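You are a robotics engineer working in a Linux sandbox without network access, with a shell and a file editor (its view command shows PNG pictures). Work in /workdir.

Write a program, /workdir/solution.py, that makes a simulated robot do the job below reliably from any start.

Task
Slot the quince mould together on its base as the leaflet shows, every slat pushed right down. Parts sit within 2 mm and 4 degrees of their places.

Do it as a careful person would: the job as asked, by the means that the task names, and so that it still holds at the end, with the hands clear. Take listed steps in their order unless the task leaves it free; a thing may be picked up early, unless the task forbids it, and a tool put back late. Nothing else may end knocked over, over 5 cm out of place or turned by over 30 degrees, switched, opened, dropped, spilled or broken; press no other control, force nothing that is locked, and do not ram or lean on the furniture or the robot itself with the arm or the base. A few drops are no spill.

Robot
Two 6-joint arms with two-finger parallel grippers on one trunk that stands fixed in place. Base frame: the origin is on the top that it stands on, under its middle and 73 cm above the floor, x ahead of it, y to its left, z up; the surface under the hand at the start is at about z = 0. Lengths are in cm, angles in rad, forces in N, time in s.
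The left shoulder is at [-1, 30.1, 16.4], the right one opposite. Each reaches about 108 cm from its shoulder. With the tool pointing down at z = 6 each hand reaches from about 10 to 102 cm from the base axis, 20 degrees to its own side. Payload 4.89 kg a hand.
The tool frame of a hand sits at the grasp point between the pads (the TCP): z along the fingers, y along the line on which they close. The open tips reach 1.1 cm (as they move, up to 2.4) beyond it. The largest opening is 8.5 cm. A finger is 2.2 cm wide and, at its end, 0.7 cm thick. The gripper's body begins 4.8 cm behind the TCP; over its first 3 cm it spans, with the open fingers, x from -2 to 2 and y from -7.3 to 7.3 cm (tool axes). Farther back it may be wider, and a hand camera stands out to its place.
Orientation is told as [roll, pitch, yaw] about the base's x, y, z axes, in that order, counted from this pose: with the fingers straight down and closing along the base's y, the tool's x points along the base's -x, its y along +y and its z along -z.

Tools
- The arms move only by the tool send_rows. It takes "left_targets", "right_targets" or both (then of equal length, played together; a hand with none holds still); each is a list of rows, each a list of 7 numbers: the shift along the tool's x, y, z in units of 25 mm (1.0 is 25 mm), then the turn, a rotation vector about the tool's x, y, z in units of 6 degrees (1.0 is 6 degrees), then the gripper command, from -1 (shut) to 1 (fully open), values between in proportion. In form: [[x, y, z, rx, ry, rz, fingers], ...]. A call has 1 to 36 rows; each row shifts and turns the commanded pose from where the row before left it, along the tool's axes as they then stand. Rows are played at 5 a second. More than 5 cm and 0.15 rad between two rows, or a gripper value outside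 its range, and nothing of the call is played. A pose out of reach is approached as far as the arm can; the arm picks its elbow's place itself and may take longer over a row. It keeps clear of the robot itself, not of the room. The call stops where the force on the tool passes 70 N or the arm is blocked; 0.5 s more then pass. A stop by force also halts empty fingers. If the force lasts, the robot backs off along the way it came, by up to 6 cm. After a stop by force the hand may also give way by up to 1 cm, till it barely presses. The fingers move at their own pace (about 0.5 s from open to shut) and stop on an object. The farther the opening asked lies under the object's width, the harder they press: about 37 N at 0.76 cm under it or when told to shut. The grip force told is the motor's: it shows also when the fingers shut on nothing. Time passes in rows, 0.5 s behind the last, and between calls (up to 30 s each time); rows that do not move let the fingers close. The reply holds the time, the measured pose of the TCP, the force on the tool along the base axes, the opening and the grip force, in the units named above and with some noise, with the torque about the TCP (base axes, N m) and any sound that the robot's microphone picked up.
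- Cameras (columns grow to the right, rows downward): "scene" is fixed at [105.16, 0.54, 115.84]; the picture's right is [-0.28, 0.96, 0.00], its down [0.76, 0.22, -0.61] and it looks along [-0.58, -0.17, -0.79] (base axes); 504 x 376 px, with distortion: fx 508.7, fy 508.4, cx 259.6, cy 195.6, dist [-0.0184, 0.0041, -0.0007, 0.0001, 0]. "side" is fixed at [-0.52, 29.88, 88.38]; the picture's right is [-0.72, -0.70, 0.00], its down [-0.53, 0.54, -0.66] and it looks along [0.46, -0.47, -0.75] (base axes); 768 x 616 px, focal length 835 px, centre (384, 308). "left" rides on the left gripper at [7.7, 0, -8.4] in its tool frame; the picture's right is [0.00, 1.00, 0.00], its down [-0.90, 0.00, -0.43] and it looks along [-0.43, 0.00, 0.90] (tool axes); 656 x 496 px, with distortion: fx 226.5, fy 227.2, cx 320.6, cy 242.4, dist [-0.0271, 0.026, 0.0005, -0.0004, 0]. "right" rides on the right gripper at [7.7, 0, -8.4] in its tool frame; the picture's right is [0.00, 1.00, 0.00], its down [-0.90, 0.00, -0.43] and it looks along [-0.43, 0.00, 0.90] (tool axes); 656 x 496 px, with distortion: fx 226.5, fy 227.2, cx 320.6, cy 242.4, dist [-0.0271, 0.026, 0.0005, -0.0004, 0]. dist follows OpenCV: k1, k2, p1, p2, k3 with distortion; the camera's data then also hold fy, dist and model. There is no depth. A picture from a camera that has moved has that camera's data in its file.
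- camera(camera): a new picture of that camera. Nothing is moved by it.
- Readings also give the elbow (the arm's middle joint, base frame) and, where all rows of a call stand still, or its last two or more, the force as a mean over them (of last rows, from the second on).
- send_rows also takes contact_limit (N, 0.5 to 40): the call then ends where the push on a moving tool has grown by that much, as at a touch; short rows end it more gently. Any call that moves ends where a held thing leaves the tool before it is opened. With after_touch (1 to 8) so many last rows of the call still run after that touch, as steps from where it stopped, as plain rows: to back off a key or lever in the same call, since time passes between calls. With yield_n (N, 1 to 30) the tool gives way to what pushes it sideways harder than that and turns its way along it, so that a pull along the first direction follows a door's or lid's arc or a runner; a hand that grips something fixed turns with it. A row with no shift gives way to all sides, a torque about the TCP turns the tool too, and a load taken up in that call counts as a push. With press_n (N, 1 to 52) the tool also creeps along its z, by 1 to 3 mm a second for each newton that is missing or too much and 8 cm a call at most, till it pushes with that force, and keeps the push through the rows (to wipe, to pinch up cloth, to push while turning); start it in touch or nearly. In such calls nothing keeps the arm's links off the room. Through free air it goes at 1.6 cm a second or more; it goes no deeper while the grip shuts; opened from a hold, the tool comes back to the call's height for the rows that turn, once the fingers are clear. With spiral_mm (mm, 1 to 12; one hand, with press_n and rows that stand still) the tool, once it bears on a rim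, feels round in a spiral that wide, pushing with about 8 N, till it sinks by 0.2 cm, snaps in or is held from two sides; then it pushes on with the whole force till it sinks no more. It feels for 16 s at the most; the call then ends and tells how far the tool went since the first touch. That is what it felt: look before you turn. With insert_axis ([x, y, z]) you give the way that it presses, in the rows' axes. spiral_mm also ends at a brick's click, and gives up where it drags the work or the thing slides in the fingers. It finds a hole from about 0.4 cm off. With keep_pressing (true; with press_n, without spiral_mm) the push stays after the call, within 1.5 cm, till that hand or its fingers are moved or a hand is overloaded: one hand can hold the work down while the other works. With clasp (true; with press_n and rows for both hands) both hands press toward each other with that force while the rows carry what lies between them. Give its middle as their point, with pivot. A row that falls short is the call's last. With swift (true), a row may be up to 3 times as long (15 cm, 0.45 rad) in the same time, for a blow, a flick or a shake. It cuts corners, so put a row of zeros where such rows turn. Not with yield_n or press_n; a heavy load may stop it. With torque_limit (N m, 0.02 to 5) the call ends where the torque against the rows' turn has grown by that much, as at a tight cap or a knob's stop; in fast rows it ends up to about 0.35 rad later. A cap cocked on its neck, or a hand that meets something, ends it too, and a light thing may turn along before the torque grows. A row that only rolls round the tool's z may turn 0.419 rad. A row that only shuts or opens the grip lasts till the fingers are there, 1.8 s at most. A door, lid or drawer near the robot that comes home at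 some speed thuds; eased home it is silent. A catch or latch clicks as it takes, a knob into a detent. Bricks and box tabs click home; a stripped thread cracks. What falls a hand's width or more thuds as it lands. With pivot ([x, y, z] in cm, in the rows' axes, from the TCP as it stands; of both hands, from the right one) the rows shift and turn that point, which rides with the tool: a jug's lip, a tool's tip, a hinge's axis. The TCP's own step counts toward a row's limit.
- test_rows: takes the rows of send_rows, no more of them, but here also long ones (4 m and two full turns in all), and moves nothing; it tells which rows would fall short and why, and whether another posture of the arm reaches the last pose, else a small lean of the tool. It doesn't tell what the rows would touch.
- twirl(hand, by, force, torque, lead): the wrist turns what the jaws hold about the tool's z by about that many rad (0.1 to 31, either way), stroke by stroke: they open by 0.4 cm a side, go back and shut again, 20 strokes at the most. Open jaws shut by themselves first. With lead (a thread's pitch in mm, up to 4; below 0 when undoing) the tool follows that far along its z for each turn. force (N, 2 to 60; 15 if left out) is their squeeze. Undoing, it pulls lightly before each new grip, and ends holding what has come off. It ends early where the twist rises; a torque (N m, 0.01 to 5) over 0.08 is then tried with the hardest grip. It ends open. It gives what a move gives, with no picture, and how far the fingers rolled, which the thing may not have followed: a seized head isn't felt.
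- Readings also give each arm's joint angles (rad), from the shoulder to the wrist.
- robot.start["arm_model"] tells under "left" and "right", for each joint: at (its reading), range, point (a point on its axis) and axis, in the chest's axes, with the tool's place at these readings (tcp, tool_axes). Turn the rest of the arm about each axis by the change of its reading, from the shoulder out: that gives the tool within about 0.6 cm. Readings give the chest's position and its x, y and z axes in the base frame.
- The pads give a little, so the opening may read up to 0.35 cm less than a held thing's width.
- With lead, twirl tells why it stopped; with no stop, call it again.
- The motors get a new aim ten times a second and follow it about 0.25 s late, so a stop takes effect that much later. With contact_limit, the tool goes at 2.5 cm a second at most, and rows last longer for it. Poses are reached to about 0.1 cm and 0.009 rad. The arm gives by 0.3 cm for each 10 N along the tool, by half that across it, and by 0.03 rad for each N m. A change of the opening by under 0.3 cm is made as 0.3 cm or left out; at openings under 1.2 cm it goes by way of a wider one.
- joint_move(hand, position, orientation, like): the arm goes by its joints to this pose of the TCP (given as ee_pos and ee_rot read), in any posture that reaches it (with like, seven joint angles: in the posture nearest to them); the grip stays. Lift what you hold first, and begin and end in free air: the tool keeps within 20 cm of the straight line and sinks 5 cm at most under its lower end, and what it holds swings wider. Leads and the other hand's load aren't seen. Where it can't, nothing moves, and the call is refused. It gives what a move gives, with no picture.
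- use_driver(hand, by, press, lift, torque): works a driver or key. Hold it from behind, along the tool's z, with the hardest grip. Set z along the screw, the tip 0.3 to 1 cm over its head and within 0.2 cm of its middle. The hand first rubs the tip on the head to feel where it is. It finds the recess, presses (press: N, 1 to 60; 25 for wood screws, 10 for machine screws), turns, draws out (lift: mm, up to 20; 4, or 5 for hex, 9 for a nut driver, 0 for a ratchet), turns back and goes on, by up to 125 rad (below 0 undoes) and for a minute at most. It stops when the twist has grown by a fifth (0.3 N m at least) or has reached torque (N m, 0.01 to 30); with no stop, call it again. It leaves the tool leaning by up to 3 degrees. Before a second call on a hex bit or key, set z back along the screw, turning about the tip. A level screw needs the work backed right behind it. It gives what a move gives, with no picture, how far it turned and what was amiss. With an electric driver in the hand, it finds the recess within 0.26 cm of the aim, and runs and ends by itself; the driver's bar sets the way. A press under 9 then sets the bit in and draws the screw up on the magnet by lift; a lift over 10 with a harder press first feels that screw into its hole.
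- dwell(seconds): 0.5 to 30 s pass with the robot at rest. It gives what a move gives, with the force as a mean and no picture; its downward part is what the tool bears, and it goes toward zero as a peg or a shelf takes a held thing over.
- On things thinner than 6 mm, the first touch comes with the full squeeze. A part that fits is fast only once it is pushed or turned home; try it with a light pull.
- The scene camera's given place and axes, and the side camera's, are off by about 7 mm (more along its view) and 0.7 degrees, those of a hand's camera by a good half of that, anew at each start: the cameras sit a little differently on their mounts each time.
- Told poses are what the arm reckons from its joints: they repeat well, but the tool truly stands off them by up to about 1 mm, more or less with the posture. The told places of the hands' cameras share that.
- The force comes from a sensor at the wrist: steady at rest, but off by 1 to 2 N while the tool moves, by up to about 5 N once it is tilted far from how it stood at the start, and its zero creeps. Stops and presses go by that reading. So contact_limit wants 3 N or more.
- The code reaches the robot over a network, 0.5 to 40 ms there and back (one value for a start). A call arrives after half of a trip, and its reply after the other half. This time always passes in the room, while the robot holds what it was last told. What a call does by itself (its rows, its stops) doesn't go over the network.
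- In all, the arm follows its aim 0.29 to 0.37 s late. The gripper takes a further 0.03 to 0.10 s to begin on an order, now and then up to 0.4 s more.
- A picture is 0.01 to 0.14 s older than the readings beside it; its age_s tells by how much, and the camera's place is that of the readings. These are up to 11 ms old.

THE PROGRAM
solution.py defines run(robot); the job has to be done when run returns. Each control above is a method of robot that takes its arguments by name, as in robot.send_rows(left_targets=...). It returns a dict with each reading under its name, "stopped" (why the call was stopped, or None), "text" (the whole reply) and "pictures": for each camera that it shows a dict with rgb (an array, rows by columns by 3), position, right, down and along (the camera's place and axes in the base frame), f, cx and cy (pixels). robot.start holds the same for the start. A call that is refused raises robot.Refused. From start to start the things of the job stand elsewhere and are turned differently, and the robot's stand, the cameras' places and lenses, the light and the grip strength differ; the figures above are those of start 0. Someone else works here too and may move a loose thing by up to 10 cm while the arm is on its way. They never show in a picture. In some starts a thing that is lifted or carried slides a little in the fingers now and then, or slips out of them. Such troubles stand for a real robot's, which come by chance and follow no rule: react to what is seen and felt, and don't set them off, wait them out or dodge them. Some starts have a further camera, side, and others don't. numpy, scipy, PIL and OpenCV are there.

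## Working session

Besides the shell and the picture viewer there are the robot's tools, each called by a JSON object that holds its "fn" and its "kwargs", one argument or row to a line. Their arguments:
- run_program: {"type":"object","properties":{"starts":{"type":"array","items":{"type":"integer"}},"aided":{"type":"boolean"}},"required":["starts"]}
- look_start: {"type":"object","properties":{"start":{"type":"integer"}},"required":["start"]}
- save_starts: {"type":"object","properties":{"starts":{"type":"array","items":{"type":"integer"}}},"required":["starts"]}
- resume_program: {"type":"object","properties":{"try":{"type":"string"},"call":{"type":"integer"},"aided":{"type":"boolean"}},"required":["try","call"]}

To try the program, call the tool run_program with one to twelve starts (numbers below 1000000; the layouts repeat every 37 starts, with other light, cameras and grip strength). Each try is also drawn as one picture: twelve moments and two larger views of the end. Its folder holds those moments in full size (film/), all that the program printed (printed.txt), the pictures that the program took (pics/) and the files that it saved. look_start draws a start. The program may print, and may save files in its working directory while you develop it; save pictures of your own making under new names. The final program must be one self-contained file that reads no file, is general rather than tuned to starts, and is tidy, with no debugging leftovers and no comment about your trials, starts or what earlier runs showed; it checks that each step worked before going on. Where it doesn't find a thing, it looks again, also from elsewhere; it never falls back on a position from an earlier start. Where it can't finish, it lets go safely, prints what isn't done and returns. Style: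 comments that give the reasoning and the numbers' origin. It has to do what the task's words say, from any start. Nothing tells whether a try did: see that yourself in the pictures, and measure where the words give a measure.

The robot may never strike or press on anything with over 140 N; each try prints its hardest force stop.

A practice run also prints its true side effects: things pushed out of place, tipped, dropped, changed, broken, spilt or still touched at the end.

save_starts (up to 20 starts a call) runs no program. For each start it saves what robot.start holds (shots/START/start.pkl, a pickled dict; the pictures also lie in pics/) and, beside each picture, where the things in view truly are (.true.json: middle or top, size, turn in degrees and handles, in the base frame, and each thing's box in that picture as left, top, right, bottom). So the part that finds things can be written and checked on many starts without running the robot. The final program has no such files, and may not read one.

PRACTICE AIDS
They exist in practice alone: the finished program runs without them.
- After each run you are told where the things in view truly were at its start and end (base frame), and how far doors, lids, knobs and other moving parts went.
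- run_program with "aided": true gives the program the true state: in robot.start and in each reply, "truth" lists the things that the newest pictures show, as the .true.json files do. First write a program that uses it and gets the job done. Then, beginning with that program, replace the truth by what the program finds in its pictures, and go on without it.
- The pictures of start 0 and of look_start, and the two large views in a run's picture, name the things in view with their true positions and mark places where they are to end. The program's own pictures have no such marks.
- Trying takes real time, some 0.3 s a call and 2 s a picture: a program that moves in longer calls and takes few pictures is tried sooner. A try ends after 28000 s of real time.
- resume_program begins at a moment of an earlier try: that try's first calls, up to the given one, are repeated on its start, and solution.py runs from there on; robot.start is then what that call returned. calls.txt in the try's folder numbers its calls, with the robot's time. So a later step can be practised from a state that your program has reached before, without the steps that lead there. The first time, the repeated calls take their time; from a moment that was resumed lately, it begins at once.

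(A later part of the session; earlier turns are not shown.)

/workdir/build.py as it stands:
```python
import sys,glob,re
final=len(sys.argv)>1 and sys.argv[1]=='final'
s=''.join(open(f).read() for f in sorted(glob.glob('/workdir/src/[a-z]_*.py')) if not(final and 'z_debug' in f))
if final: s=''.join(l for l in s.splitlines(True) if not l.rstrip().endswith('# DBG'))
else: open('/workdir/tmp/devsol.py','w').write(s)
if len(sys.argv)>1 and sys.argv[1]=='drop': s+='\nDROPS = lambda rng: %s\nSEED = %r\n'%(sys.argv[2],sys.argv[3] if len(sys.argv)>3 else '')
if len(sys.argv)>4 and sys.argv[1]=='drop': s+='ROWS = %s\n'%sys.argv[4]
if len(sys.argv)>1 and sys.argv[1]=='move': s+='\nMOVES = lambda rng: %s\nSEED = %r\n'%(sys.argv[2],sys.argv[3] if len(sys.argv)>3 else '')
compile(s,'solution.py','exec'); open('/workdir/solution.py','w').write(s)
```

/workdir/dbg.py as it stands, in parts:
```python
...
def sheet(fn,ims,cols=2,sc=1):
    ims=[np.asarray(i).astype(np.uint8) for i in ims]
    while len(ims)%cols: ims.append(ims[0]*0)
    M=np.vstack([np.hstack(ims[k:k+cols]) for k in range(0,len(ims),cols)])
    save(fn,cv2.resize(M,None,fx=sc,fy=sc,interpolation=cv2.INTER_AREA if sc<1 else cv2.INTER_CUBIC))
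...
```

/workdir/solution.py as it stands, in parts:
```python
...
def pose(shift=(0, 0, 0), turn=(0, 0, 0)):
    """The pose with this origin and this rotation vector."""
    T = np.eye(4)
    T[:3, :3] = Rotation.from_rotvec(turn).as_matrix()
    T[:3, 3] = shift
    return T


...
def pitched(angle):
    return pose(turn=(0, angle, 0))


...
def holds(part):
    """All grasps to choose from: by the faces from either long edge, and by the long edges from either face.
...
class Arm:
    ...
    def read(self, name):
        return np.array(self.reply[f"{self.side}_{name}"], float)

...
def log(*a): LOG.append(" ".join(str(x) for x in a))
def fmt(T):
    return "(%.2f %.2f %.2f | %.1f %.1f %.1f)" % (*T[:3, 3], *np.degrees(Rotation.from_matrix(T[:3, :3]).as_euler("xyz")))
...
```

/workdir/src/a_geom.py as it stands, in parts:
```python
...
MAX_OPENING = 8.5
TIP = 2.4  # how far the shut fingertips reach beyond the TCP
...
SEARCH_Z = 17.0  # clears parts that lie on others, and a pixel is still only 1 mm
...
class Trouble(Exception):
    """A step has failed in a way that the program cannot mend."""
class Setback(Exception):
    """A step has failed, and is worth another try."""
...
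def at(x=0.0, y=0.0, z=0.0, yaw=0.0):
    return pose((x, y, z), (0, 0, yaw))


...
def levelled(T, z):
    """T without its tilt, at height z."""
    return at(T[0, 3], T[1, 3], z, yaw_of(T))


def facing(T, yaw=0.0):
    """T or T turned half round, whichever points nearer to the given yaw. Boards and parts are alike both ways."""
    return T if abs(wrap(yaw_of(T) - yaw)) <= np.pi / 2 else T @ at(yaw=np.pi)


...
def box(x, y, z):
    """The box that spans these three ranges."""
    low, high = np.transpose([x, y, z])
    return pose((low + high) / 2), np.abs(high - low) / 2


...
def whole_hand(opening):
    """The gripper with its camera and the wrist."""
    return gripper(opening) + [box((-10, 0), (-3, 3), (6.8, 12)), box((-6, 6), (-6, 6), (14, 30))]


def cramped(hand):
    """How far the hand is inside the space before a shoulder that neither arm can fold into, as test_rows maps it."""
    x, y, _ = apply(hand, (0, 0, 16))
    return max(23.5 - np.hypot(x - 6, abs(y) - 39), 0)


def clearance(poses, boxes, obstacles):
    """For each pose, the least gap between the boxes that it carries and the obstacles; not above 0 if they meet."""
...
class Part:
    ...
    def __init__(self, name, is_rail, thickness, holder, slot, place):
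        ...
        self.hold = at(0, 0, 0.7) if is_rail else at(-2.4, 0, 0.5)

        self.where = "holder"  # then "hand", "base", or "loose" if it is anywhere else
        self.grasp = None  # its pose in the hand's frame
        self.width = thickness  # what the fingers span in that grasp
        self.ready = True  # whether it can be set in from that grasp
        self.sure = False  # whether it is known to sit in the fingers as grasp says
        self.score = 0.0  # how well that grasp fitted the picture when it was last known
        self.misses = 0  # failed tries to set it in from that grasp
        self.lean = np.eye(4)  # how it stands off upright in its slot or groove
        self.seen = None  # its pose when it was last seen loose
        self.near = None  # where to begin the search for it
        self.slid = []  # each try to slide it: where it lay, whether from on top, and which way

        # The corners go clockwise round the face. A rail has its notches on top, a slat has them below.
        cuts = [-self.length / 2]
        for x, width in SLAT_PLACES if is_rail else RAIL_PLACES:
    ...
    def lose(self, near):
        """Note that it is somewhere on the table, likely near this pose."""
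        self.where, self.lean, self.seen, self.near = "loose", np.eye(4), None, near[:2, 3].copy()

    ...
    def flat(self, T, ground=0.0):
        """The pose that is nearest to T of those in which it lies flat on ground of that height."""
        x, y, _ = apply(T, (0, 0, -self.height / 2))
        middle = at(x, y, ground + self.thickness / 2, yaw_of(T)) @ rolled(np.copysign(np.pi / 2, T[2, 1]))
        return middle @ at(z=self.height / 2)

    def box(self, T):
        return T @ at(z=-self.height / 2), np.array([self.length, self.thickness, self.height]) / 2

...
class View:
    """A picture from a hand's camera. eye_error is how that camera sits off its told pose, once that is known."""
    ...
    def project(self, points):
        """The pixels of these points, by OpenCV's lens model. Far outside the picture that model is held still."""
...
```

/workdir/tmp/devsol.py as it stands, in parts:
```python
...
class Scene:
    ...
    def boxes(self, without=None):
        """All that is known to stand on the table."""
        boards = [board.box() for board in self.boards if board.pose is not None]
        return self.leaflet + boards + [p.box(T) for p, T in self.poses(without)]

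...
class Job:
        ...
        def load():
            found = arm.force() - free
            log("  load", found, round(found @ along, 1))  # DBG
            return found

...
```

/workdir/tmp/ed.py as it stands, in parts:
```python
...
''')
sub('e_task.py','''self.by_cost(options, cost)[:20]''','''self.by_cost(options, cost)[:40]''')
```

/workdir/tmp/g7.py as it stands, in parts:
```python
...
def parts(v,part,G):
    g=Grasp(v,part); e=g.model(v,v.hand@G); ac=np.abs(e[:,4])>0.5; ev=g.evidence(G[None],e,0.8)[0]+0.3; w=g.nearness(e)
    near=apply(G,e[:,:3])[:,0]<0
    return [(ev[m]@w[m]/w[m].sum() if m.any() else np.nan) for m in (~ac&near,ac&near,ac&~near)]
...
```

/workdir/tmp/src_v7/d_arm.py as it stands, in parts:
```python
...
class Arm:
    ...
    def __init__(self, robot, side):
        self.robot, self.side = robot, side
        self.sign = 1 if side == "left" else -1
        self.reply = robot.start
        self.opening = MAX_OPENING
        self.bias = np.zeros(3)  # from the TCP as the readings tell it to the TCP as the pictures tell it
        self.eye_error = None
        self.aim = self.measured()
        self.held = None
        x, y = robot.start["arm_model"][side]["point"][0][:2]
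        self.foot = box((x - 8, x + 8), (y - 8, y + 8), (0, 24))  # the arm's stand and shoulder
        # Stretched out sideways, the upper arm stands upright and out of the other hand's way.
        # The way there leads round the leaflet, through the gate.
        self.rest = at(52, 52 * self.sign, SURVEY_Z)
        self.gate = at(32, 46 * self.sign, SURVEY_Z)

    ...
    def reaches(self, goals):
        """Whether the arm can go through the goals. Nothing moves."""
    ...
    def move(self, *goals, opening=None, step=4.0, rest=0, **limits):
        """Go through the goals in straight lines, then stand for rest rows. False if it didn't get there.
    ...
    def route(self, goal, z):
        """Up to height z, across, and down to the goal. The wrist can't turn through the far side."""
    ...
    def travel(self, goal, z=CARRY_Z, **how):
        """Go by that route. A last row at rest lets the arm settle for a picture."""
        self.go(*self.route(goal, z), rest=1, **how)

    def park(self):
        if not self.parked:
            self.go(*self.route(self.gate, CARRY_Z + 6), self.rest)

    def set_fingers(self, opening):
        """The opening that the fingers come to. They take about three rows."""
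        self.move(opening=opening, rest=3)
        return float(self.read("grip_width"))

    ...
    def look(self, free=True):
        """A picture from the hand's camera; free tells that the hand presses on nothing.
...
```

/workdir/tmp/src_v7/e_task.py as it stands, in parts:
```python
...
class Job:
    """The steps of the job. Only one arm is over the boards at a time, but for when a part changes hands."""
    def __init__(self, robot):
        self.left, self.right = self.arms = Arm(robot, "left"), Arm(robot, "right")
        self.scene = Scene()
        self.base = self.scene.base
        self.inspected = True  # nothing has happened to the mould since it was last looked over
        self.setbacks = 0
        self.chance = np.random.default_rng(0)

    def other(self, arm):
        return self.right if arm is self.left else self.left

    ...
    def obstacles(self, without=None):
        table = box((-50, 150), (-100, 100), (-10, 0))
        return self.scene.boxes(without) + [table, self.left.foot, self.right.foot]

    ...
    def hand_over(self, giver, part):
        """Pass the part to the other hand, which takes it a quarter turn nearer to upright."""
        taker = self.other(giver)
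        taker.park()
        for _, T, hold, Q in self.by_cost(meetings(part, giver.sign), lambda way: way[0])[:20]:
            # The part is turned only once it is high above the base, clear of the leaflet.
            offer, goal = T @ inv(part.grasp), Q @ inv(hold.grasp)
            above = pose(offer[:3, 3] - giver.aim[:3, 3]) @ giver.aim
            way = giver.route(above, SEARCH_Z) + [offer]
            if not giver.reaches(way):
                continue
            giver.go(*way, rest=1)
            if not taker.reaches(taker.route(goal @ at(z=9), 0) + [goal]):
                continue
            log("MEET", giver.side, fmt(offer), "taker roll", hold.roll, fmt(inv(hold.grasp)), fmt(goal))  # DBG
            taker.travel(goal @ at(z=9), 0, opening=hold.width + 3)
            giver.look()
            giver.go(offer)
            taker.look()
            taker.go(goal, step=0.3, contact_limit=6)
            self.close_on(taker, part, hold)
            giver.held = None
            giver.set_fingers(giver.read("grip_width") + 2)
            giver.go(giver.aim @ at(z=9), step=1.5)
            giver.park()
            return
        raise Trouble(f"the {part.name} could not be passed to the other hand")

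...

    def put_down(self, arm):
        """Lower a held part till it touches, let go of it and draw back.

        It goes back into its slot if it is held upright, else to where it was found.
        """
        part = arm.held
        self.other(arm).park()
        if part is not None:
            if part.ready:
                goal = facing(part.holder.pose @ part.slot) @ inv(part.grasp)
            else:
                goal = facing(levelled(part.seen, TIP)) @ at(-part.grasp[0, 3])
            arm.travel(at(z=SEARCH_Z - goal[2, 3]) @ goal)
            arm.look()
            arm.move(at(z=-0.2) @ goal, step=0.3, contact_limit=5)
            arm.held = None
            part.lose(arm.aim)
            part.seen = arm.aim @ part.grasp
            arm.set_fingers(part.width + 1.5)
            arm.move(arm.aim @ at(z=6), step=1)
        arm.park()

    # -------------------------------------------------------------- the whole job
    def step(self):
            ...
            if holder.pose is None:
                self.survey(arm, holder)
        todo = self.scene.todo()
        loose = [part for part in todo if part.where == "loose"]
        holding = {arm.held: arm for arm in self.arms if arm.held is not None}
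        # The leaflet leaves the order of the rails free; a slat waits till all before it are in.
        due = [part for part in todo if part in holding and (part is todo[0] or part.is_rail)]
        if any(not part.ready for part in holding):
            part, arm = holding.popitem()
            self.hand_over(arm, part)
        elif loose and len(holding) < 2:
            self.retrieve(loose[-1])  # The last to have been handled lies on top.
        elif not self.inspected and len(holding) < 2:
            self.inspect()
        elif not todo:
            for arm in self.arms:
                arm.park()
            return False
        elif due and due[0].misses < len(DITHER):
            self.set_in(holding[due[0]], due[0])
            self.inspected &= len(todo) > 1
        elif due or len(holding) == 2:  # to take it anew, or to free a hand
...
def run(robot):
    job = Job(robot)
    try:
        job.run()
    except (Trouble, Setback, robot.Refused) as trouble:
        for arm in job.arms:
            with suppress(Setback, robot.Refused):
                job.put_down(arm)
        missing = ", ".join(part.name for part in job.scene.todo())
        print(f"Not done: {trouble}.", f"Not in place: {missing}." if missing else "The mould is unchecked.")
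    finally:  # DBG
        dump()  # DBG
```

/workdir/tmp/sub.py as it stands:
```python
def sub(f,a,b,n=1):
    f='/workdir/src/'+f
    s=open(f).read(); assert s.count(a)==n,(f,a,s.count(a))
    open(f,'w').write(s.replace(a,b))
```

View /workdir/tmp/a.png

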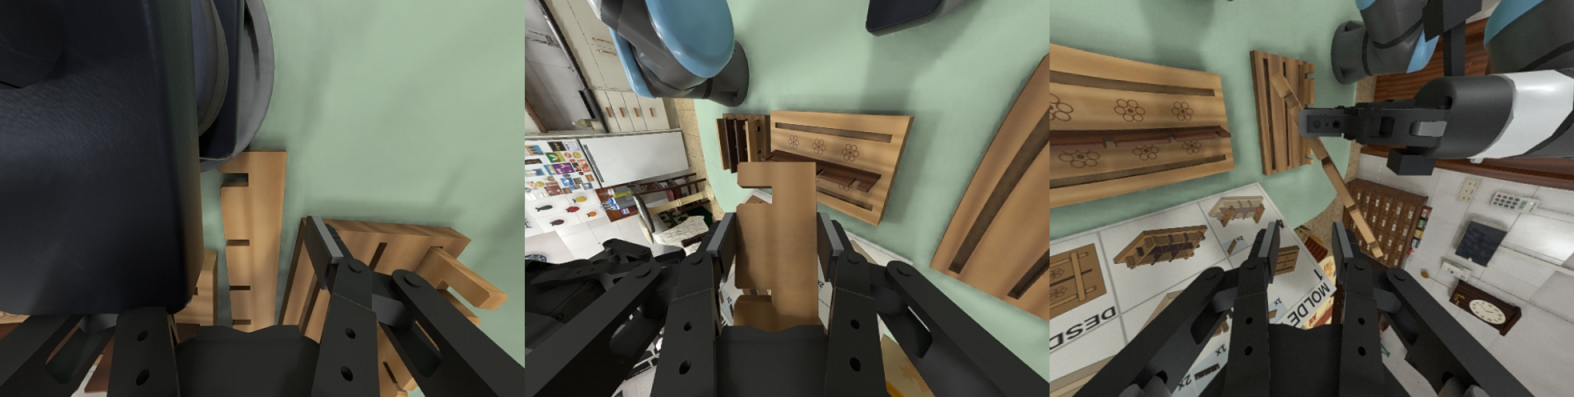

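View /workdir/runs/039_start84/film.png

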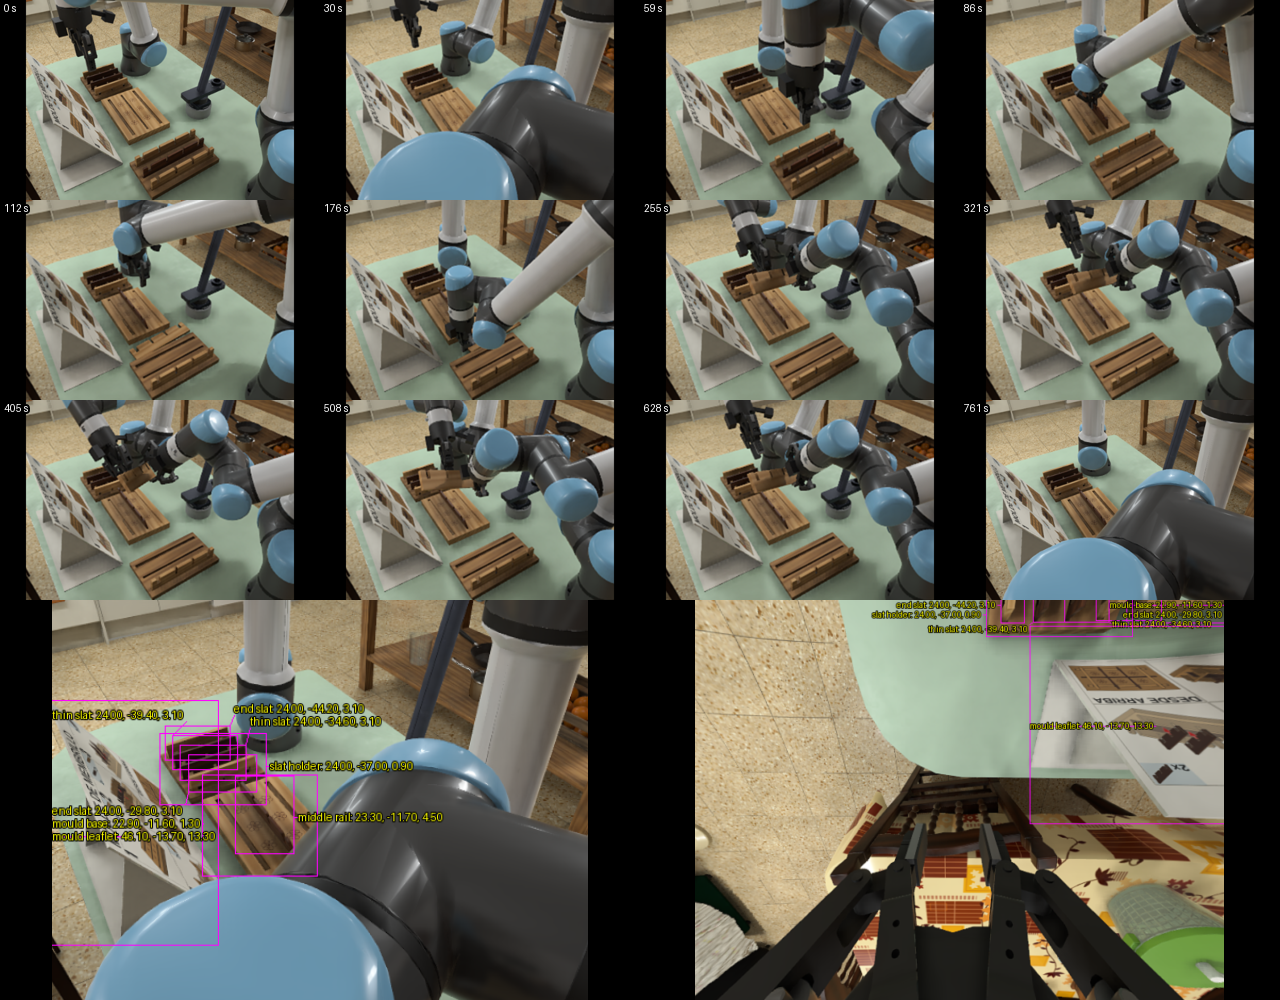

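```bash
cd /workdir && ls shots | tr '\n' ' '; python3 - <<'EOF'
import cv2,numpy as np,glob,pickle,sys
sys.path.insert(0,'/workdir'); sys.path.insert(0,'/workdir/tmp')
import dbg, devsol as D
ims=[]
for s in (0,3,7,10,14,20):
    try: st=pickle.load(open(f'shots/{s}/start.pkl','rb'))
    except Exception as e: print(s,e); continue
    p=st['pictures']['scene']; v=D.View(p,None,8.5); im=cv2.resize(p['rgb'],None,fx=2,fy=2,interpolation=cv2.INTER_CUBIC)
    for z,c in ((0,(255,0,0)),(10,(255,255,0))):
        q=v.project(np.array([(x,y,z) for x,y in ((-7,-7),(7,-7),(7,7),(-7,7))],float))*2
        cv2.polylines(im,[q.astype(np.int32)],True,c,1)
    c=(v.project(np.array([[0,0,8.]]))[0]*2).astype(int); im=cv2.copyMakeBorder(im,200,200,200,200,cv2.BORDER_CONSTANT)
    ims.append(im[c[1]+200-170:c[1]+200+130,c[0]+200-200:c[0]+200+200]); print(s,st['arm_model']['left']['point'][0],st['arm_model']['right']['point'][0])
dbg.sheet('tmp/a.png',ims,3,1.2)
EOF
```

```text
0 1 10 11 12 13 14 15 16 17 18 19 2 20 21 22 23 24 25 26 27 28 29 3 30 31 32 33 34 35 36 4 5 6 7 8 9 0 [6.0, 42.0, 0.0] [6.0, -42.0, 0.0]
3 [6.0, 42.0, 0.0] [6.0, -42.0, 0.0]
7 [6.0, 42.0, 0.0] [6.0, -42.0, 0.0]
10 [6.0, 42.0, 0.0] [6.0, -42.0, 0.0]
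14 [6.0, 42.0, 0.0] [6.0, -42.0, 0.0]
20 [6.0, 42.0, 0.0] [6.0, -42.0, 0.0]
```

View /workdir/tmp/a.png

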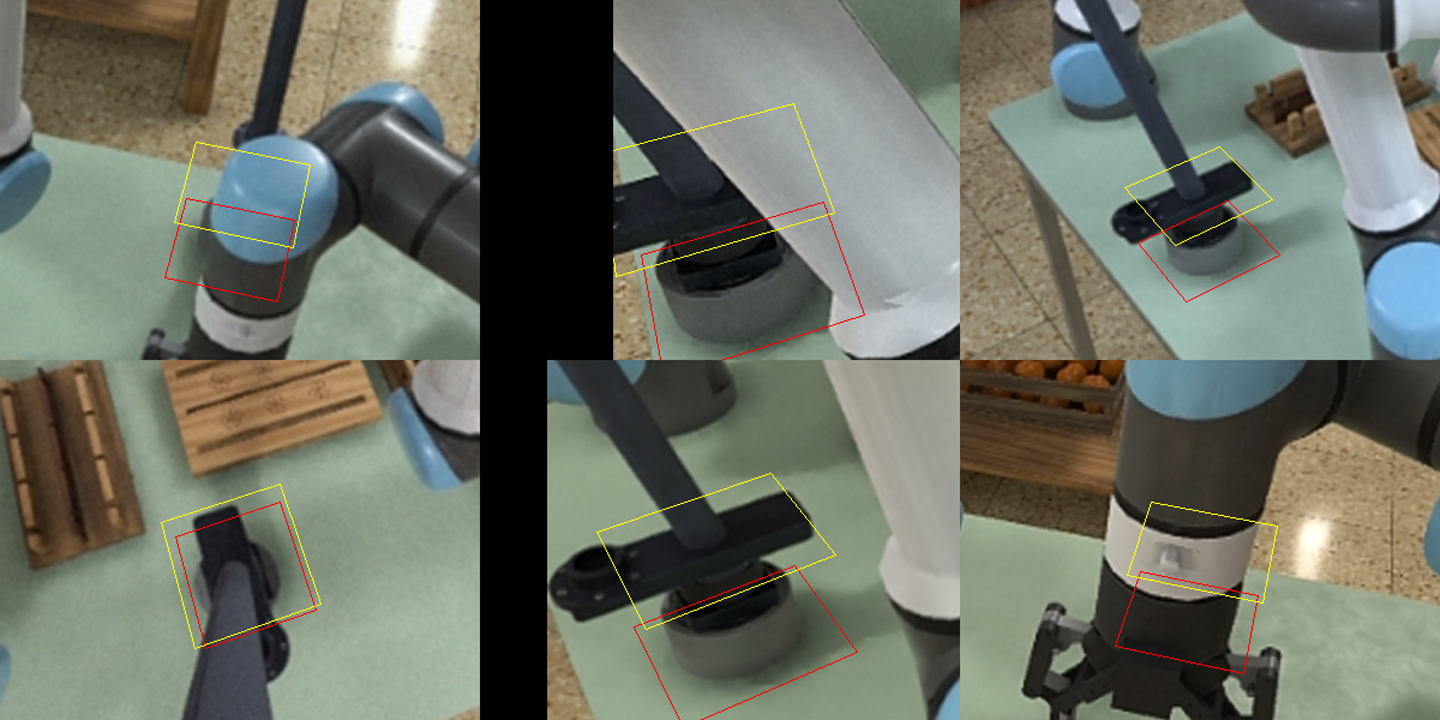

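```bash
cd /workdir && python3 - <<'EOF'
import sys
sys.path.insert(0,'tmp')
from sub import sub
sub('d_arm.py', '''        x, y = robot.start["arm_model"][side]["point"][0][:2]
        self.foot = box((x - 8, x + 8), (y - 8, y + 8), (0, 24))  # the arm's stand and shoulder
''', '''        x, y = robot.start["arm_model"][side]["point"][0][:2]
        self.foot = box((x - 8, x + 8), (y - 8, y + 8), (0, 24))  # up to the shoulder
''')
sub('e_task.py', '''        self.base = self.scene.base
        self.inspected = True''', '''        self.base = self.scene.base
        # Between the arms' feet stands a mast, with a plate that juts out to x = 8.
        self.stands = [self.left.foot, self.right.foot, box((-13, 8), (-6, 6), (0, 90))]
        self.inspected = True''')
sub('e_task.py', '''self.scene.boxes(without) + [table, self.left.foot, self.right.foot]''', '''self.scene.boxes(without) + self.stands + [table]''')
sub('e_task.py', '''        taker = self.other(giver)
        taker.park()
''', '''        taker = self.other(giver)
        taker.park()
        part.misses += 1  # till the taker has it
''')
sub('a_geom.py', '''        self.misses = 0  # failed tries to set it in from that grasp''', '''        self.misses = 0  # failed tries to set it in or pass it on from that grasp''')
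sub('e_task.py', '''        raise Trouble(f"the {part.name} could not be passed to the other hand")''', '''        raise Setback(f"the {part.name} could not be passed to the other hand")''')
sub('e_task.py', '''            part, arm = holding.popitem()
            self.hand_over(arm, part)
''', '''            part, arm = holding.popitem()
            if part.misses < 2:
                self.hand_over(arm, part)
            else:  # It may have turned in the fingers.
                self.put_down(arm)
''')
sub('e_task.py', '''    def put_down(self, arm):
        """Lower a held part till it touches, let go of it and draw back.

        It goes back into its slot if it is held upright, else to where it was found.
        """
        part = arm.held
        self.other(arm).park()
        if part is not None:
            if part.ready:
                goal = facing(part.holder.pose @ part.slot) @ inv(part.grasp)
            else:
                goal = facing(levelled(part.seen, TIP)) @ at(-part.grasp[0, 3])
            arm.travel(at(z=SEARCH_Z - goal[2, 3]) @ goal)
            arm.look()
            arm.move(at(z=-0.2) @ goal, step=0.3, contact_limit=5)
            arm.held = None
            part.lose(arm.aim)
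            part.seen = arm.aim @ part.grasp
            arm.set_fingers(part.width + 1.5)
            arm.move(arm.aim @ at(z=6), step=1)
        arm.park()
''', '''    def resting_place(self, arm, part):
        """Where the hand may lay its part down: in its slot if it is held upright, else where the table is clear.

        Room beyond 5 is of no more use, so then the place that is nearest to the base is taken.
        """
        hands = np.array([at(x, y, 1, yaw) for x in range(15, 43, 3) for y in range(-45, 46, 3) for yaw in (0, 1.5)])
        body = part.box(part.flat(part.grasp))
        room = clearance(hands, [body] + whole_hand(MAX_OPENING), self.scene.boxes() + self.stands)
        cost = [0.02 * norm((self.base.pose - T)[:2, 3]) + cramped(T) for T in hands] - np.minimum(room, 5)
        slot = [facing(part.holder.pose @ part.slot) @ inv(part.grasp)] if part.ready else []
        for goal in [*slot, *hands[np.argsort(cost)[:30]]]:
            if arm.reaches(arm.route(goal, SEARCH_Z)):
                return goal
        raise Trouble(f"there is no room to lay the {part.name} down")

    def put_down(self, arm):
        """Lower a held part till it touches, let go of it and draw back."""
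        part = arm.held
        self.other(arm).park()
        if part is not None:
            goal = self.resting_place(arm, part)
            arm.travel(levelled(goal, SEARCH_Z), SEARCH_Z)
            arm.look()
            arm.move(at(z=-0.2) @ goal, step=0.3, contact_limit=5)
            arm.held = None
            part.lose(arm.aim)
            part.seen = arm.aim @ part.grasp
            arm.set_fingers(part.width + 1.5)
            arm.move(arm.aim @ at(z=6), step=1)
        arm.park()
''')
sub('e_task.py', '''            with suppress(Setback, robot.Refused):
                job.put_down(arm)''', '''            with suppress(Trouble, Setback, robot.Refused):
                job.put_down(arm)''')
EOF
grep -n "levelled(goal, SEARCH_Z), SEARCH_Z" src/e_task.py
```

```text
547:            arm.travel(levelled(goal, SEARCH_Z), SEARCH_Z)
```

```bash
cd /workdir && python3 - <<'EOF'
import sys
sys.path.insert(0,'tmp')
from sub import sub
sub('e_task.py', '''            arm.travel(levelled(goal, SEARCH_Z), SEARCH_Z)
''', '''            arm.travel(at(z=SEARCH_Z - goal[2, 3]) @ goal, SEARCH_Z)
''')
EOF
python3 build.py drop "rng.sample(range(7),2)" c7a "(3,7)" && cat >> solution.py <<'EOF'
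_ho = Job.hand_over
def hand_over(self, giver, part):
    if not getattr(part, "forced", False):
        part.forced = True; part.misses = 2; log("DELIBERATE PUT DOWN", part.name); return
    _ho(self, giver, part)
Job.hand_over = hand_over
EOF
python3 - <<'EOF'
import sys,glob,types,pickle,time,numpy as np
s=''.join(open(f).read() for f in sorted(glob.glob('/workdir/src/[a-z]_*.py'))); D=types.ModuleType('m'); exec(compile(s,'src','exec'),D.__dict__)
globals().update({k:v for k,v in D.__dict__.items() if not k.startswith('__')})
class R:
    start=pickle.load(open('/workdir/shots/0/start.pkl','rb'))
    def test_rows(self,**k): return {"text":"ok"}
for run in ('039_start84','039_start82','039_start83','039_start74'):
    job=Job(R()); sc=job.scene; st=pickle.load(open(f'/workdir/runs/{run}/states.pkl','rb'))[0]
    for b,T in zip(sc.boards,st['boards']): b.pose=T
    for p,w in zip(sc.parts,st['where']): p.where=w
    part=sc.parts[st['part']]; sc.leaflet=[(at(sc.base.pose[0,3]+17,-10)@pitched(0.35)@at(10,0,13),np.array([10,23,16]))]
    h=[h for h in holds(part) if h.roll==1 and abs(inv(h.grasp)[0,3])>6][0]; part.grasp=h.grasp; part.ready=False
    t=time.time(); g=job.resting_place(job.left,part); print(run,fmt(g),fmt(g@part.grasp),round(time.time()-t,1))
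EOF
```

```text
039_start84 (30.00 36.00 1.00 | 0.0 0.0 0.0) (36.20 38.60 0.74 | -90.0 0.0 0.0) 0.1
039_start82 (30.00 36.00 1.00 | 0.0 0.0 0.0) (36.20 38.60 0.74 | -90.0 0.0 0.0) 0.1
039_start83 (33.00 36.00 1.00 | 0.0 0.0 0.0) (39.20 38.60 0.54 | -90.0 0.0 0.0) 0.1
039_start74 (36.00 36.00 1.00 | 0.0 0.0 85.9) (33.85 42.37 0.74 | -90.0 0.0 85.9) 0.1
```

```bash
cd /workdir && python3 - <<'EOF'
import sys
sys.path.insert(0,'tmp')
from sub import sub
sub('e_task.py', '''        Room beyond 5 is of no more use, so then the place that is nearest to the base is taken.
        """
        hands = np.array([at(x, y, 1, yaw) for x in range(15, 43, 3) for y in range(-45, 46, 3) for yaw in (0, 1.5)])
''', '''        The table is at least as wide as the arms' feet stand apart. More room than 5 is of no use, so
        of such places the nearest to the base is taken.
        """
        hands = np.array([at(x, y, 1) for x in range(16, 38, 2) for y in range(-42, 43, 2)])
''')
EOF
python3 build.py drop "rng.sample(range(7),2)" c7a "(3,7)" && cat >> solution.py <<'EOF'
_ho = Job.hand_over
def hand_over(self, giver, part):
    if not getattr(part, "forced", False):
        part.forced = True; part.misses = 2; log("DELIBERATE PUT DOWN", part.name); return
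    _ho(self, giver, part)
Job.hand_over = hand_over
EOF
echo
```

```text
(no output)
```

{"fn": "run_program", "kwargs": {
  "starts": [84,73,78,81],
  "aided": true
}}

```text
start 84: the program ran to its end; ended at 545 s after 255 calls; force stops 0; side effects: none; picture: runs/040_start84/film.png
truly, at the start (base frame, cm): mould base middle [22.9, -11.6, 1.3], turned -91.0 degrees; side rail middle [22.6, 21.2, 3.4], turned 0.0 degrees; middle rail middle [22.6, 16.4, 3.4], turned 0.0 degrees; side rail middle [22.6, 11.6, 3.4], turned 0.0 degrees; end slat middle [24.0, -29.8, 3.1], turned 0.0 degrees; thin slat middle [24.0, -34.6, 3.1], turned 0.0 degrees; thin slat middle [24.0, -39.4, 3.1], turned 0.0 degrees; end slat middle [24.0, -44.2, 3.1], turned 0.0 degrees; mould leaflet middle [46.1, -13.7, 13.3], turned -91.0 degrees; rail holder middle [22.6, 16.4, 0.9], turned -90.0 degrees; spinner lid middle [95.0, 3.2, 15.7], turned to -0.0 degrees (shut 0.0, open 100.0)
truly, at the end (base frame, cm): mould base middle [22.9, -11.6, 1.3], turned -91.0 degrees; side rail middle [22.6, 21.2, 3.4], turned 0.0 degrees; middle rail middle [22.9, -11.7, 4.5], turned 89.0 degrees; side rail middle [4.4, 6.9, 0.5], turned -4.0 degrees; end slat middle [24.0, -29.8, 3.1], turned 0.0 degrees; thin slat middle [24.0, -34.6, 3.1], turned 0.0 degrees; thin slat middle [24.0, -39.4, 3.1], turned 0.0 degrees; end slat middle [24.0, -44.2, 3.1], turned 0.0 degrees; slat holder middle [24.0, -37.0, 0.9], turned -90.0 degrees; mould leaflet middle [46.1, -13.7, 13.3], turned -91.0 degrees
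truly, parts that move: spinner lid turns from 0 (shut) to 100 (open) degrees: -0 at the start, -0 to -0 on the way, -0 at the end
Not done: the first side rail lies where no hand can get at it. Not in place: first side rail, second side rail, first thin slat, second thin slat, first end slat, second end slat.

start 73: the program ran to its end; ended at 535 s after 332 calls; force stops 0; side effects: none; picture: runs/040_start73/film.png
truly, at the start (base frame, cm): mould base middle [26.6, -11.7, 1.3], turned -154.0 degrees; side rail middle [32.0, 21.1, 3.4], turned 0.0 degrees; middle rail middle [32.0, 16.3, 3.4], turned 0.0 degrees; side rail middle [32.1, 11.5, 3.4], turned 0.0 degrees; end slat middle [34.0, -29.8, 3.1], turned 0.0 degrees; thin slat middle [34.0, -34.6, 3.1], turned 0.0 degrees; thin slat middle [34.0, -39.4, 3.1], turned 0.0 degrees; end slat middle [34.0, -44.2, 3.1], turned 0.0 degrees; mould leaflet middle [55.5, -10.0, 13.3], turned -90.0 degrees; slat holder middle [34.0, -37.0, 0.9], turned -90.0 degrees; rail holder middle [32.0, 16.3, 0.9], turned -90.0 degrees
truly, at the end (base frame, cm): mould base middle [26.5, -11.7, 1.3], turned -154.0 degrees; side rail middle [24.0, -6.7, 4.5], turned 26.0 degrees; middle rail middle [26.5, -11.7, 4.5], turned 26.0 degrees; side rail middle [29.0, -16.7, 4.5], turned 26.0 degrees; end slat middle [18.1, -15.8, 4.9], turned -64.0 degrees; thin slat middle [23.7, -13.1, 4.9], turned -64.0 degrees; thin slat middle [29.2, -10.3, 4.9], turned -64.0 degrees; end slat middle [34.8, -7.6, 4.9], turned -63.0 degrees; slat holder middle [34.0, -37.0, 0.9], turned -90.0 degrees

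start 78: the program ran to its end; ended at 617 s after 353 calls; force stops 0; side effects: none; picture: runs/040_start78/film.png
truly, at the start (base frame, cm): mould base middle [28.5, -5.3, 1.3], turned -17.0 degrees; side rail middle [32.6, 21.2, 3.4], turned 0.0 degrees; middle rail middle [32.6, 16.4, 3.4], turned 0.0 degrees; side rail middle [32.6, 11.6, 3.4], turned 0.0 degrees; end slat middle [34.7, -29.0, 3.1], turned 3.0 degrees; thin slat middle [35.0, -33.8, 3.1], turned 3.0 degrees; thin slat middle [35.2, -38.6, 3.1], turned 3.0 degrees; end slat middle [35.5, -43.4, 3.1], turned 3.0 degrees; mould leaflet middle [55.9, -12.0, 13.3], turned -89.0 degrees; slat holder middle [35.1, -36.2, 0.9], turned -87.0 degrees; rail holder middle [32.6, 16.4, 0.9], turned -90.0 degrees
truly, at the end (base frame, cm): mould base middle [28.5, -5.3, 1.3], turned -17.0 degrees; side rail middle [30.1, 0.0, 4.5], turned -17.0 degrees; middle rail middle [28.5, -5.4, 4.5], turned -17.0 degrees; side rail middle [26.9, -10.7, 4.5], turned -17.0 degrees; end slat middle [19.6, -2.6, 4.9], turned 73.0 degrees; thin slat middle [25.5, -4.5, 4.9], turned 73.0 degrees; thin slat middle [31.5, -6.2, 4.9], turned 73.0 degrees; end slat middle [37.4, -8.0, 4.9], turned 73.0 degrees; slat holder middle [35.1, -36.2, 0.9], turned -87.0 degrees

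start 81: the program ran to its end; ended at 1558 s after 703 calls; force stops 0; side effects: none; picture: runs/040_start81/film.png
truly, at the start (base frame, cm): mould base middle [33.4, -7.2, 1.3], turned -98.0 degrees; side rail middle [32.6, 21.2, 3.4], turned 0.0 degrees; middle rail middle [32.6, 16.4, 3.4], turned 0.0 degrees; side rail middle [32.6, 11.6, 3.4], turned 0.0 degrees; end slat middle [34.5, -29.5, 3.1], turned 4.0 degrees; thin slat middle [34.8, -34.3, 3.1], turned 4.0 degrees; thin slat middle [35.2, -39.1, 3.1], turned 4.0 degrees; end slat middle [35.5, -43.8, 3.1], turned 4.0 degrees; mould leaflet middle [56.3, -8.7, 13.3], turned -91.0 degrees; slat holder middle [35.0, -36.7, 0.9], turned -86.0 degrees; rail holder middle [32.6, 16.4, 0.9], turned -90.0 degrees
truly, at the end (base frame, cm): mould base middle [33.4, -7.3, 1.3], turned -98.0 degrees; side rail middle [27.8, -6.6, 4.5], turned 82.0 degrees; middle rail middle [33.5, -7.3, 4.5], turned 82.0 degrees; side rail middle [39.0, -8.0, 4.5], turned 82.0 degrees; end slat middle [37.8, -28.9, 3.1], turned 4.0 degrees; thin slat middle [41.4, -35.7, 2.1], turned 4.0 degrees; thin slat middle [38.4, -38.5, 3.1], turned 4.0 degrees; end slat middle [38.8, -43.3, 3.1], turned 4.0 degrees; slat holder middle [38.3, -36.1, 0.9], turned -86.0 degrees
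Not done: the fingers missed the first thin slat. Not in place: first thin slat, second thin slat, first end slat, second end slat.
```

```bash
cd /workdir; for s in 84 81; do echo == $s; grep -E "SETBACK|FOUND|PICK|SLIDE|MEET|STOP|DELIB|missed|STRAI" runs/040_start$s/log.txt | cut -c1-140 | head -44; done; for s in 73 78; do echo == $s; grep -E "SETBACK|PICK|SLIDE|MEET|DELIB|missed|NOTE" runs/040_start$s/log.txt | cut -c1-120; done
```

```text
== 84
DELIBERATE DROP at row 7 of 16
STOP 107.5 deliberate
SETBACK Setback('the first side rail slipped out of the fingers')
FOUND first side rail [21, 22, 23, 24, 25, 26] (21.71 5.87 0.50 | 90.0 0.0 179.5) 0.222
SLIDE left True (21.71 5.87 3.70 | 0.0 0.0 -0.5) [ 3.    -0.024  0.   ] 13.5
FOUND first side rail [28, 29, 30, 31, 32, 33] (24.59 5.82 0.50 | 90.0 0.0 179.5) 0.222
SLIDE left True (24.59 5.82 3.70 | 0.0 0.0 -0.5) [-3.7    0.034  0.   ] 10.2
FOUND first side rail [35, 36, 37, 38, 39, 40] (20.87 5.82 0.50 | -90.0 0.0 -0.5) 0.23
SLIDE left False (34.17 5.69 2.60 | 0.0 0.0 -0.5) [-3.     0.027  0.   ] 11.0
FOUND first side rail [42, 43, 44, 45, 46, 47] (18.56 5.83 0.50 | 90.0 0.0 179.3) 0.216
SLIDE left False (31.56 5.67 2.60 | 0.0 0.0 89.3) [-14.699   0.182   0.   ] 6.9
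FOUND first side rail [53, 54, 55, 56, 57, 58] (4.38 6.90 0.50 | 90.0 0.0 175.8) 0.114
FOUND first side rail [64, 65, 66, 67, 68, 69] (4.47 6.97 0.50 | -90.0 0.0 -5.4) 0.038
== 81
DELIBERATE DROP at row 4 of 11
STOP 174.2 deliberate
SETBACK Setback('the first thin slat slipped out of the fingers')
FOUND first thin slat [35, 36, 37, 38, 39, 40] (34.64 -36.61 2.10 | -90.0 0.0 -176.5) 0.095
FOUND first thin slat [41, 42, 43, 44, 45, 46] (34.56 -36.57 2.10 | 90.0 0.0 3.8) 0.118
SLIDE right True (34.56 -36.57 5.10 | 0.0 0.0 3.8) [8.681 0.575 0.   ] 3.9
FOUND first thin slat [48, 49, 50, 51, 52, 53] (38.50 -36.56 2.10 | -90.0 0.0 -176.0) 0.143
SLIDE right False (29.22 -37.21 4.40 | 0.0 0.0 4.0) [3.691 0.257 0.   ] 0.9
FOUND first thin slat [55, 56, 57, 58, 59, 60] (41.56 -36.35 2.10 | -90.0 0.0 -176.2) 0.135
PICK right roll 1 (-3.60 -0.58 -2.25 | 90.0 0.0 0.0) at (45.15 -36.12 2.68 | 0.0 0.0 -176.2) 6.3 0.49
SETBACK Setback('the right arm was held up')
FOUND first thin slat [62, 63, 64, 65, 66, 67] (41.57 -36.36 2.10 | -90.0 0.0 -176.3) 0.139
PICK right roll 1 (-3.60 -0.58 -2.25 | 90.0 0.0 0.0) at (45.17 -36.13 2.68 | 0.0 0.0 -176.3) 6.3 0.49
SETBACK Setback('the right arm was held up')
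FOUND first thin slat [69, 70, 71, 72, 73, 74] (41.56 -36.34 2.10 | -90.0 0.0 -176.4) 0.13
PICK right roll 1 (-3.60 -0.58 -2.25 | 90.0 0.0 0.0) at (45.16 -36.11 2.68 | 0.0 0.0 -176.4) 6.3 0.49
SETBACK Setback('the right arm was held up')
FOUND first thin slat [76, 77, 78, 79, 80, 81] (41.57 -36.35 2.10 | -90.0 0.0 -176.3) 0.13
PICK right roll 1 (-3.60 -0.58 -2.25 | 90.0 0.0 0.0) at (45.16 -36.12 2.68 | 0.0 0.0 -176.3) 6.3 0.49
SETBACK Setback('the right arm was held up')
FOUND first thin slat [83, 84, 85, 86, 87, 88] (41.57 -36.34 2.10 | -90.0 0.0 -176.3) 0.131
PICK right roll 1 (-3.60 -0.58 -2.25 | 90.0 0.0 0.0) at (45.17 -36.11 2.68 | 0.0 0.0 -176.3) 6.3 0.49
SETBACK Setback('the right arm was held up')
FOUND first thin slat [90, 91, 92, 93, 94, 95] (41.57 -36.33 2.10 | -90.0 0.0 -176.3) 0.136
PICK right roll 1 (-3.60 -0.58 -2.25 | 90.0 0.0 0.0) at (45.16 -36.10 2.68 | 0.0 0.0 -176.3) 6.3 0.49
SETBACK Setback('the right arm was held up')
FOUND first thin slat [97, 98, 99, 100, 101, 102] (41.57 -36.34 2.10 | -90.0 0.0 -176.3) 0.143
PICK right roll 1 (-3.60 -0.58 -2.25 | 90.0 0.0 0.0) at (45.16 -36.11 2.68 | 0.0 0.0 -176.3) 6.3 0.49
SETBACK Setback('the right arm was held up')
FOUND first thin slat [104, 105, 106, 107, 108, 109] (41.57 -36.35 2.10 | -90.0 0.0 -176.4) 0.131
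PICK right roll 1 (-3.60 -0.58 -2.25 | 90.0 0.0 0.0) at (45.16 -36.12 2.68 | 0.0 0.0 -176.4) 6.3 0.49
SETBACK Setback('the right arm was held up')
FOUND first thin slat [111, 112, 113, 114, 115, 116] (41.56 -36.36 2.10 | -90.0 0.0 -176.3) 0.132
PICK right roll 1 (-3.60 -0.58 -2.25 | 90.0 0.0 0.0) at (45.15 -36.12 2.68 | 0.0 0.0 -176.3) 6.3 0.49
SETBACK Setback('the right arm was held up')
FOUND first thin slat [118, 119, 120, 121, 122, 123] (41.57 -36.34 2.10 | 90.0 0.0 3.6) 0.132
PICK right roll 1 (-3.60 -0.58 -2.25 | 90.0 0.0 0.0) at (45.16 -36.11 2.68 | 0.0 -0.0 -176.4) 6.3 0.49
SETBACK Setback('the right arm was held up')
FOUND first thin slat [125, 126, 127, 128, 129, 130] (41.57 -36.35 2.10 | -90.0 0.0 -176.4) 0.13
PICK right roll 1 (-3.60 -0.58 -2.25 | 90.0 0.0 0.0) at (45.16 -36.12 2.68 | 0.0 0.0 -176.4) 6.3 0.49
SETBACK Setback('the right arm was held up')
FOUND first thin slat [132, 133, 134, 135, 136, 137] (41.56 -36.33 2.10 | -90.0 0.0 -176.5) 0.131
PICK right roll 1 (-3.60 -0.58 -2.25 | 90.0 0.0 0.0) at (45.15 -36.11 2.68 | 0.0 0.0 -176.5) 6.3 0.49
SETBACK Setback('the right arm was held up')
== 73
DELIBERATE DROP at row 3 of 12
SETBACK Setback('the first side rail slipped out of the fingers')
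PICK left roll 0 (0.00 0.00 -0.66 | 0.0 0.0 0.0) at (31.93 11.51 5.38 | 1.3 -0.1 0.2) 2.8 -0.96
DELIBERATE DROP at row 5 of 14
SETBACK Setback('the first end slat slipped out of the fingers')
PICK right roll 0 (2.40 0.00 -0.46 | 0.0 0.0 0.0) at (34.75 -28.95 5.81 | -0.4 0.1 -6.4) 2.8 -1.03
== 78
DELIBERATE DROP at row 6 of 10
SETBACK Setback('the first side rail slipped out of the fingers')
PICK right roll 0 (0.00 0.00 -0.66 | 0.0 0.0 0.0) at (29.93 0.22 7.15 | -0.1 -0.1 -9.4) 2.8 -0.87
DELIBERATE DROP at row 3 of 15
SETBACK Setback('the first thin slat slipped out of the fingers')
PICK right roll 0 (2.40 0.00 -0.47 | 0.0 0.0 0.0) at (37.36 -33.57 4.80 | -1.3 0.1 3.2) 2.4 -1.06
```

```bash
cd /workdir && awk '/^SLIDE/{p=1} p' runs/040_start81/log.txt | grep -vE "^ spot|leaflet|no reach" | sed -n 1,42p | sed -E "s/\('(mould base|side rail|middle rail|mould leaflet|rail holder)'[^)]*\),? ?//g" | cut -c1-330 | awk '!/^T /||NR%4==0'; grep -m3 -A3 "^PICK" runs/040_start81/log.txt | grep -vE "^T " | cut -c1-200
```

```text
SLIDE right True (34.56 -36.57 5.10 | 0.0 0.0 3.8) [8.681 0.575 0.   ] 3.9
  sliding True [-2.3  0.2  3.2]
  sliding True [-1.3 -0.6  3.3]
  sliding True [-2.3  1.2  4.2]
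  sliding True [-1.8 -0.3  3.9]
  sliding True [-2.6  0.9  4.4]
  sliding True [-2.7 -0.5  4.7]
FOUND first thin slat [48, 49, 50, 51, 52, 53] (38.50 -36.56 2.10 | -90.0 0.0 -176.0) 0.143
SLIDE right False (29.22 -37.21 4.40 | 0.0 0.0 4.0) [3.691 0.257 0.   ] 0.9
  sliding True [-0.8  0.2 -0.1]
  sliding True [-0.7  0.3 -0.1]
  sliding True [-0.3 -0.2 -0.1]
FOUND first thin slat [55, 56, 57, 58, 59, 60] (41.56 -36.35 2.10 | -90.0 0.0 -176.2) 0.135
PICK right roll 1 (-3.60 -0.58 -2.25 | 90.0 0.0 0.0) at (45.15 -36.12 2.68 | 0.0 0.0 -176.2) 6.3 0.49
SETBACK Setback('the right arm was held up')
FOUND first thin slat [62, 63, 64, 65, 66, 67] (41.57 -36.36 2.10 | -90.0 0.0 -176.3) 0.139
PICK right roll 1 (-3.60 -0.58 -2.25 | 90.0 0.0 0.0) at (45.17 -36.13 2.68 | 0.0 0.0 -176.3) 6.3 0.49
SETBACK Setback('the right arm was held up')
FOUND first thin slat [69, 70, 71, 72, 73, 74] (41.56 -36.34 2.10 | -90.0 0.0 -176.4) 0.13
PICK right roll 1 (-3.60 -0.58 -2.25 | 90.0 0.0 0.0) at (45.16 -36.11 2.68 | 0.0 0.0 -176.4) 6.3 0.49
SETBACK Setback('the right arm was held up')
FOUND first thin slat [76, 77, 78, 79, 80, 81] (41.57 -36.35 2.10 | -90.0 0.0 -176.3) 0.13
PICK right roll 1 (-3.60 -0.58 -2.25 | 90.0 0.0 0.0) at (45.16 -36.12 2.68 | 0.0 0.0 -176.3) 6.3 0.49
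SETBACK Setback('the right arm was held up')
FOUND first thin slat [83, 84, 85, 86, 87, 88] (41.57 -36.34 2.10 | -90.0 0.0 -176.3) 0.131
PICK right roll 1 (-3.60 -0.58 -2.25 | 90.0 0.0 0.0) at (45.17 -36.11 2.68 | 0.0 0.0 -176.3) 6.3 0.49
SETBACK Setback('the right arm was held up')
FOUND first thin slat [90, 91, 92, 93, 94, 95] (41.57 -36.33 2.10 | -90.0 0.0 -176.3) 0.136
PICK right roll 1 (-3.60 -0.58 -2.25 | 90.0 0.0 0.0) at (45.16 -36.10 2.68 | 0.0 0.0 -176.3) 6.3 0.49
SETBACK Setback('the right arm was held up')
FOUND first thin slat [97, 98, 99, 100, 101, 102] (41.57 -36.34 2.10 | -90.0 0.0 -176.3) 0.143
PICK right roll 1 (-3.60 -0.58 -2.25 | 90.0 0.0 0.0) at (45.16 -36.11 2.68 | 0.0 0.0 -176.3) 6.3 0.49
SETBACK Setback('the right arm was held up')
FOUND first thin slat [104, 105, 106, 107, 108, 109] (41.57 -36.35 2.10 | -90.0 0.0 -176.4) 0.131
PICK right roll 1 (-3.60 -0.58 -2.25 | 90.0 0.0 0.0) at (45.16 -36.12 2.68 | 0.0 0.0 -176.4) 6.3 0.49
SETBACK Setback('the right arm was held up')
FOUND first thin slat [111, 112, 113, 114, 115, 116] (41.56 -36.36 2.10 | -90.0 0.0 -176.3) 0.132
PICK right roll 1 (-3.60 -0.58 -2.25 | 90.0 0.0 0.0) at (45.15 -36.12 2.68 | 0.0 0.0 -176.3) 6.3 0.49
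SETBACK Setback('the right arm was held up')
FOUND first thin slat [118, 119, 120, 121, 122, 123] (41.57 -36.34 2.10 | 90.0 0.0 3.6) 0.132
PICK right roll 1 (-3.60 -0.58 -2.25 | 90.0 0.0 0.0) at (45.16 -36.11 2.68 | 0.0 -0.0 -176.4) 6.3 0.49
SETBACK Setback('the right arm was held up')
PICK right roll 1 (-3.60 -0.58 -2.25 | 90.0 0.0 0.0) at (45.15 -36.12 2.68 | 0.0 0.0 -176.2) 6.3 0.49
SETBACK Setback('the right arm was held up')
--
PICK right roll 1 (-3.60 -0.58 -2.25 | 90.0 0.0 0.0) at (45.17 -36.13 2.68 | 0.0 0.0 -176.3) 6.3 0.49
SETBACK Setback('the right arm was held up')
--
PICK right roll 1 (-3.60 -0.58 -2.25 | 90.0 0.0 0.0) at (45.16 -36.11 2.68 | 0.0 0.0 -176.4) 6.3 0.49
SETBACK Setback('the right arm was held up')
```

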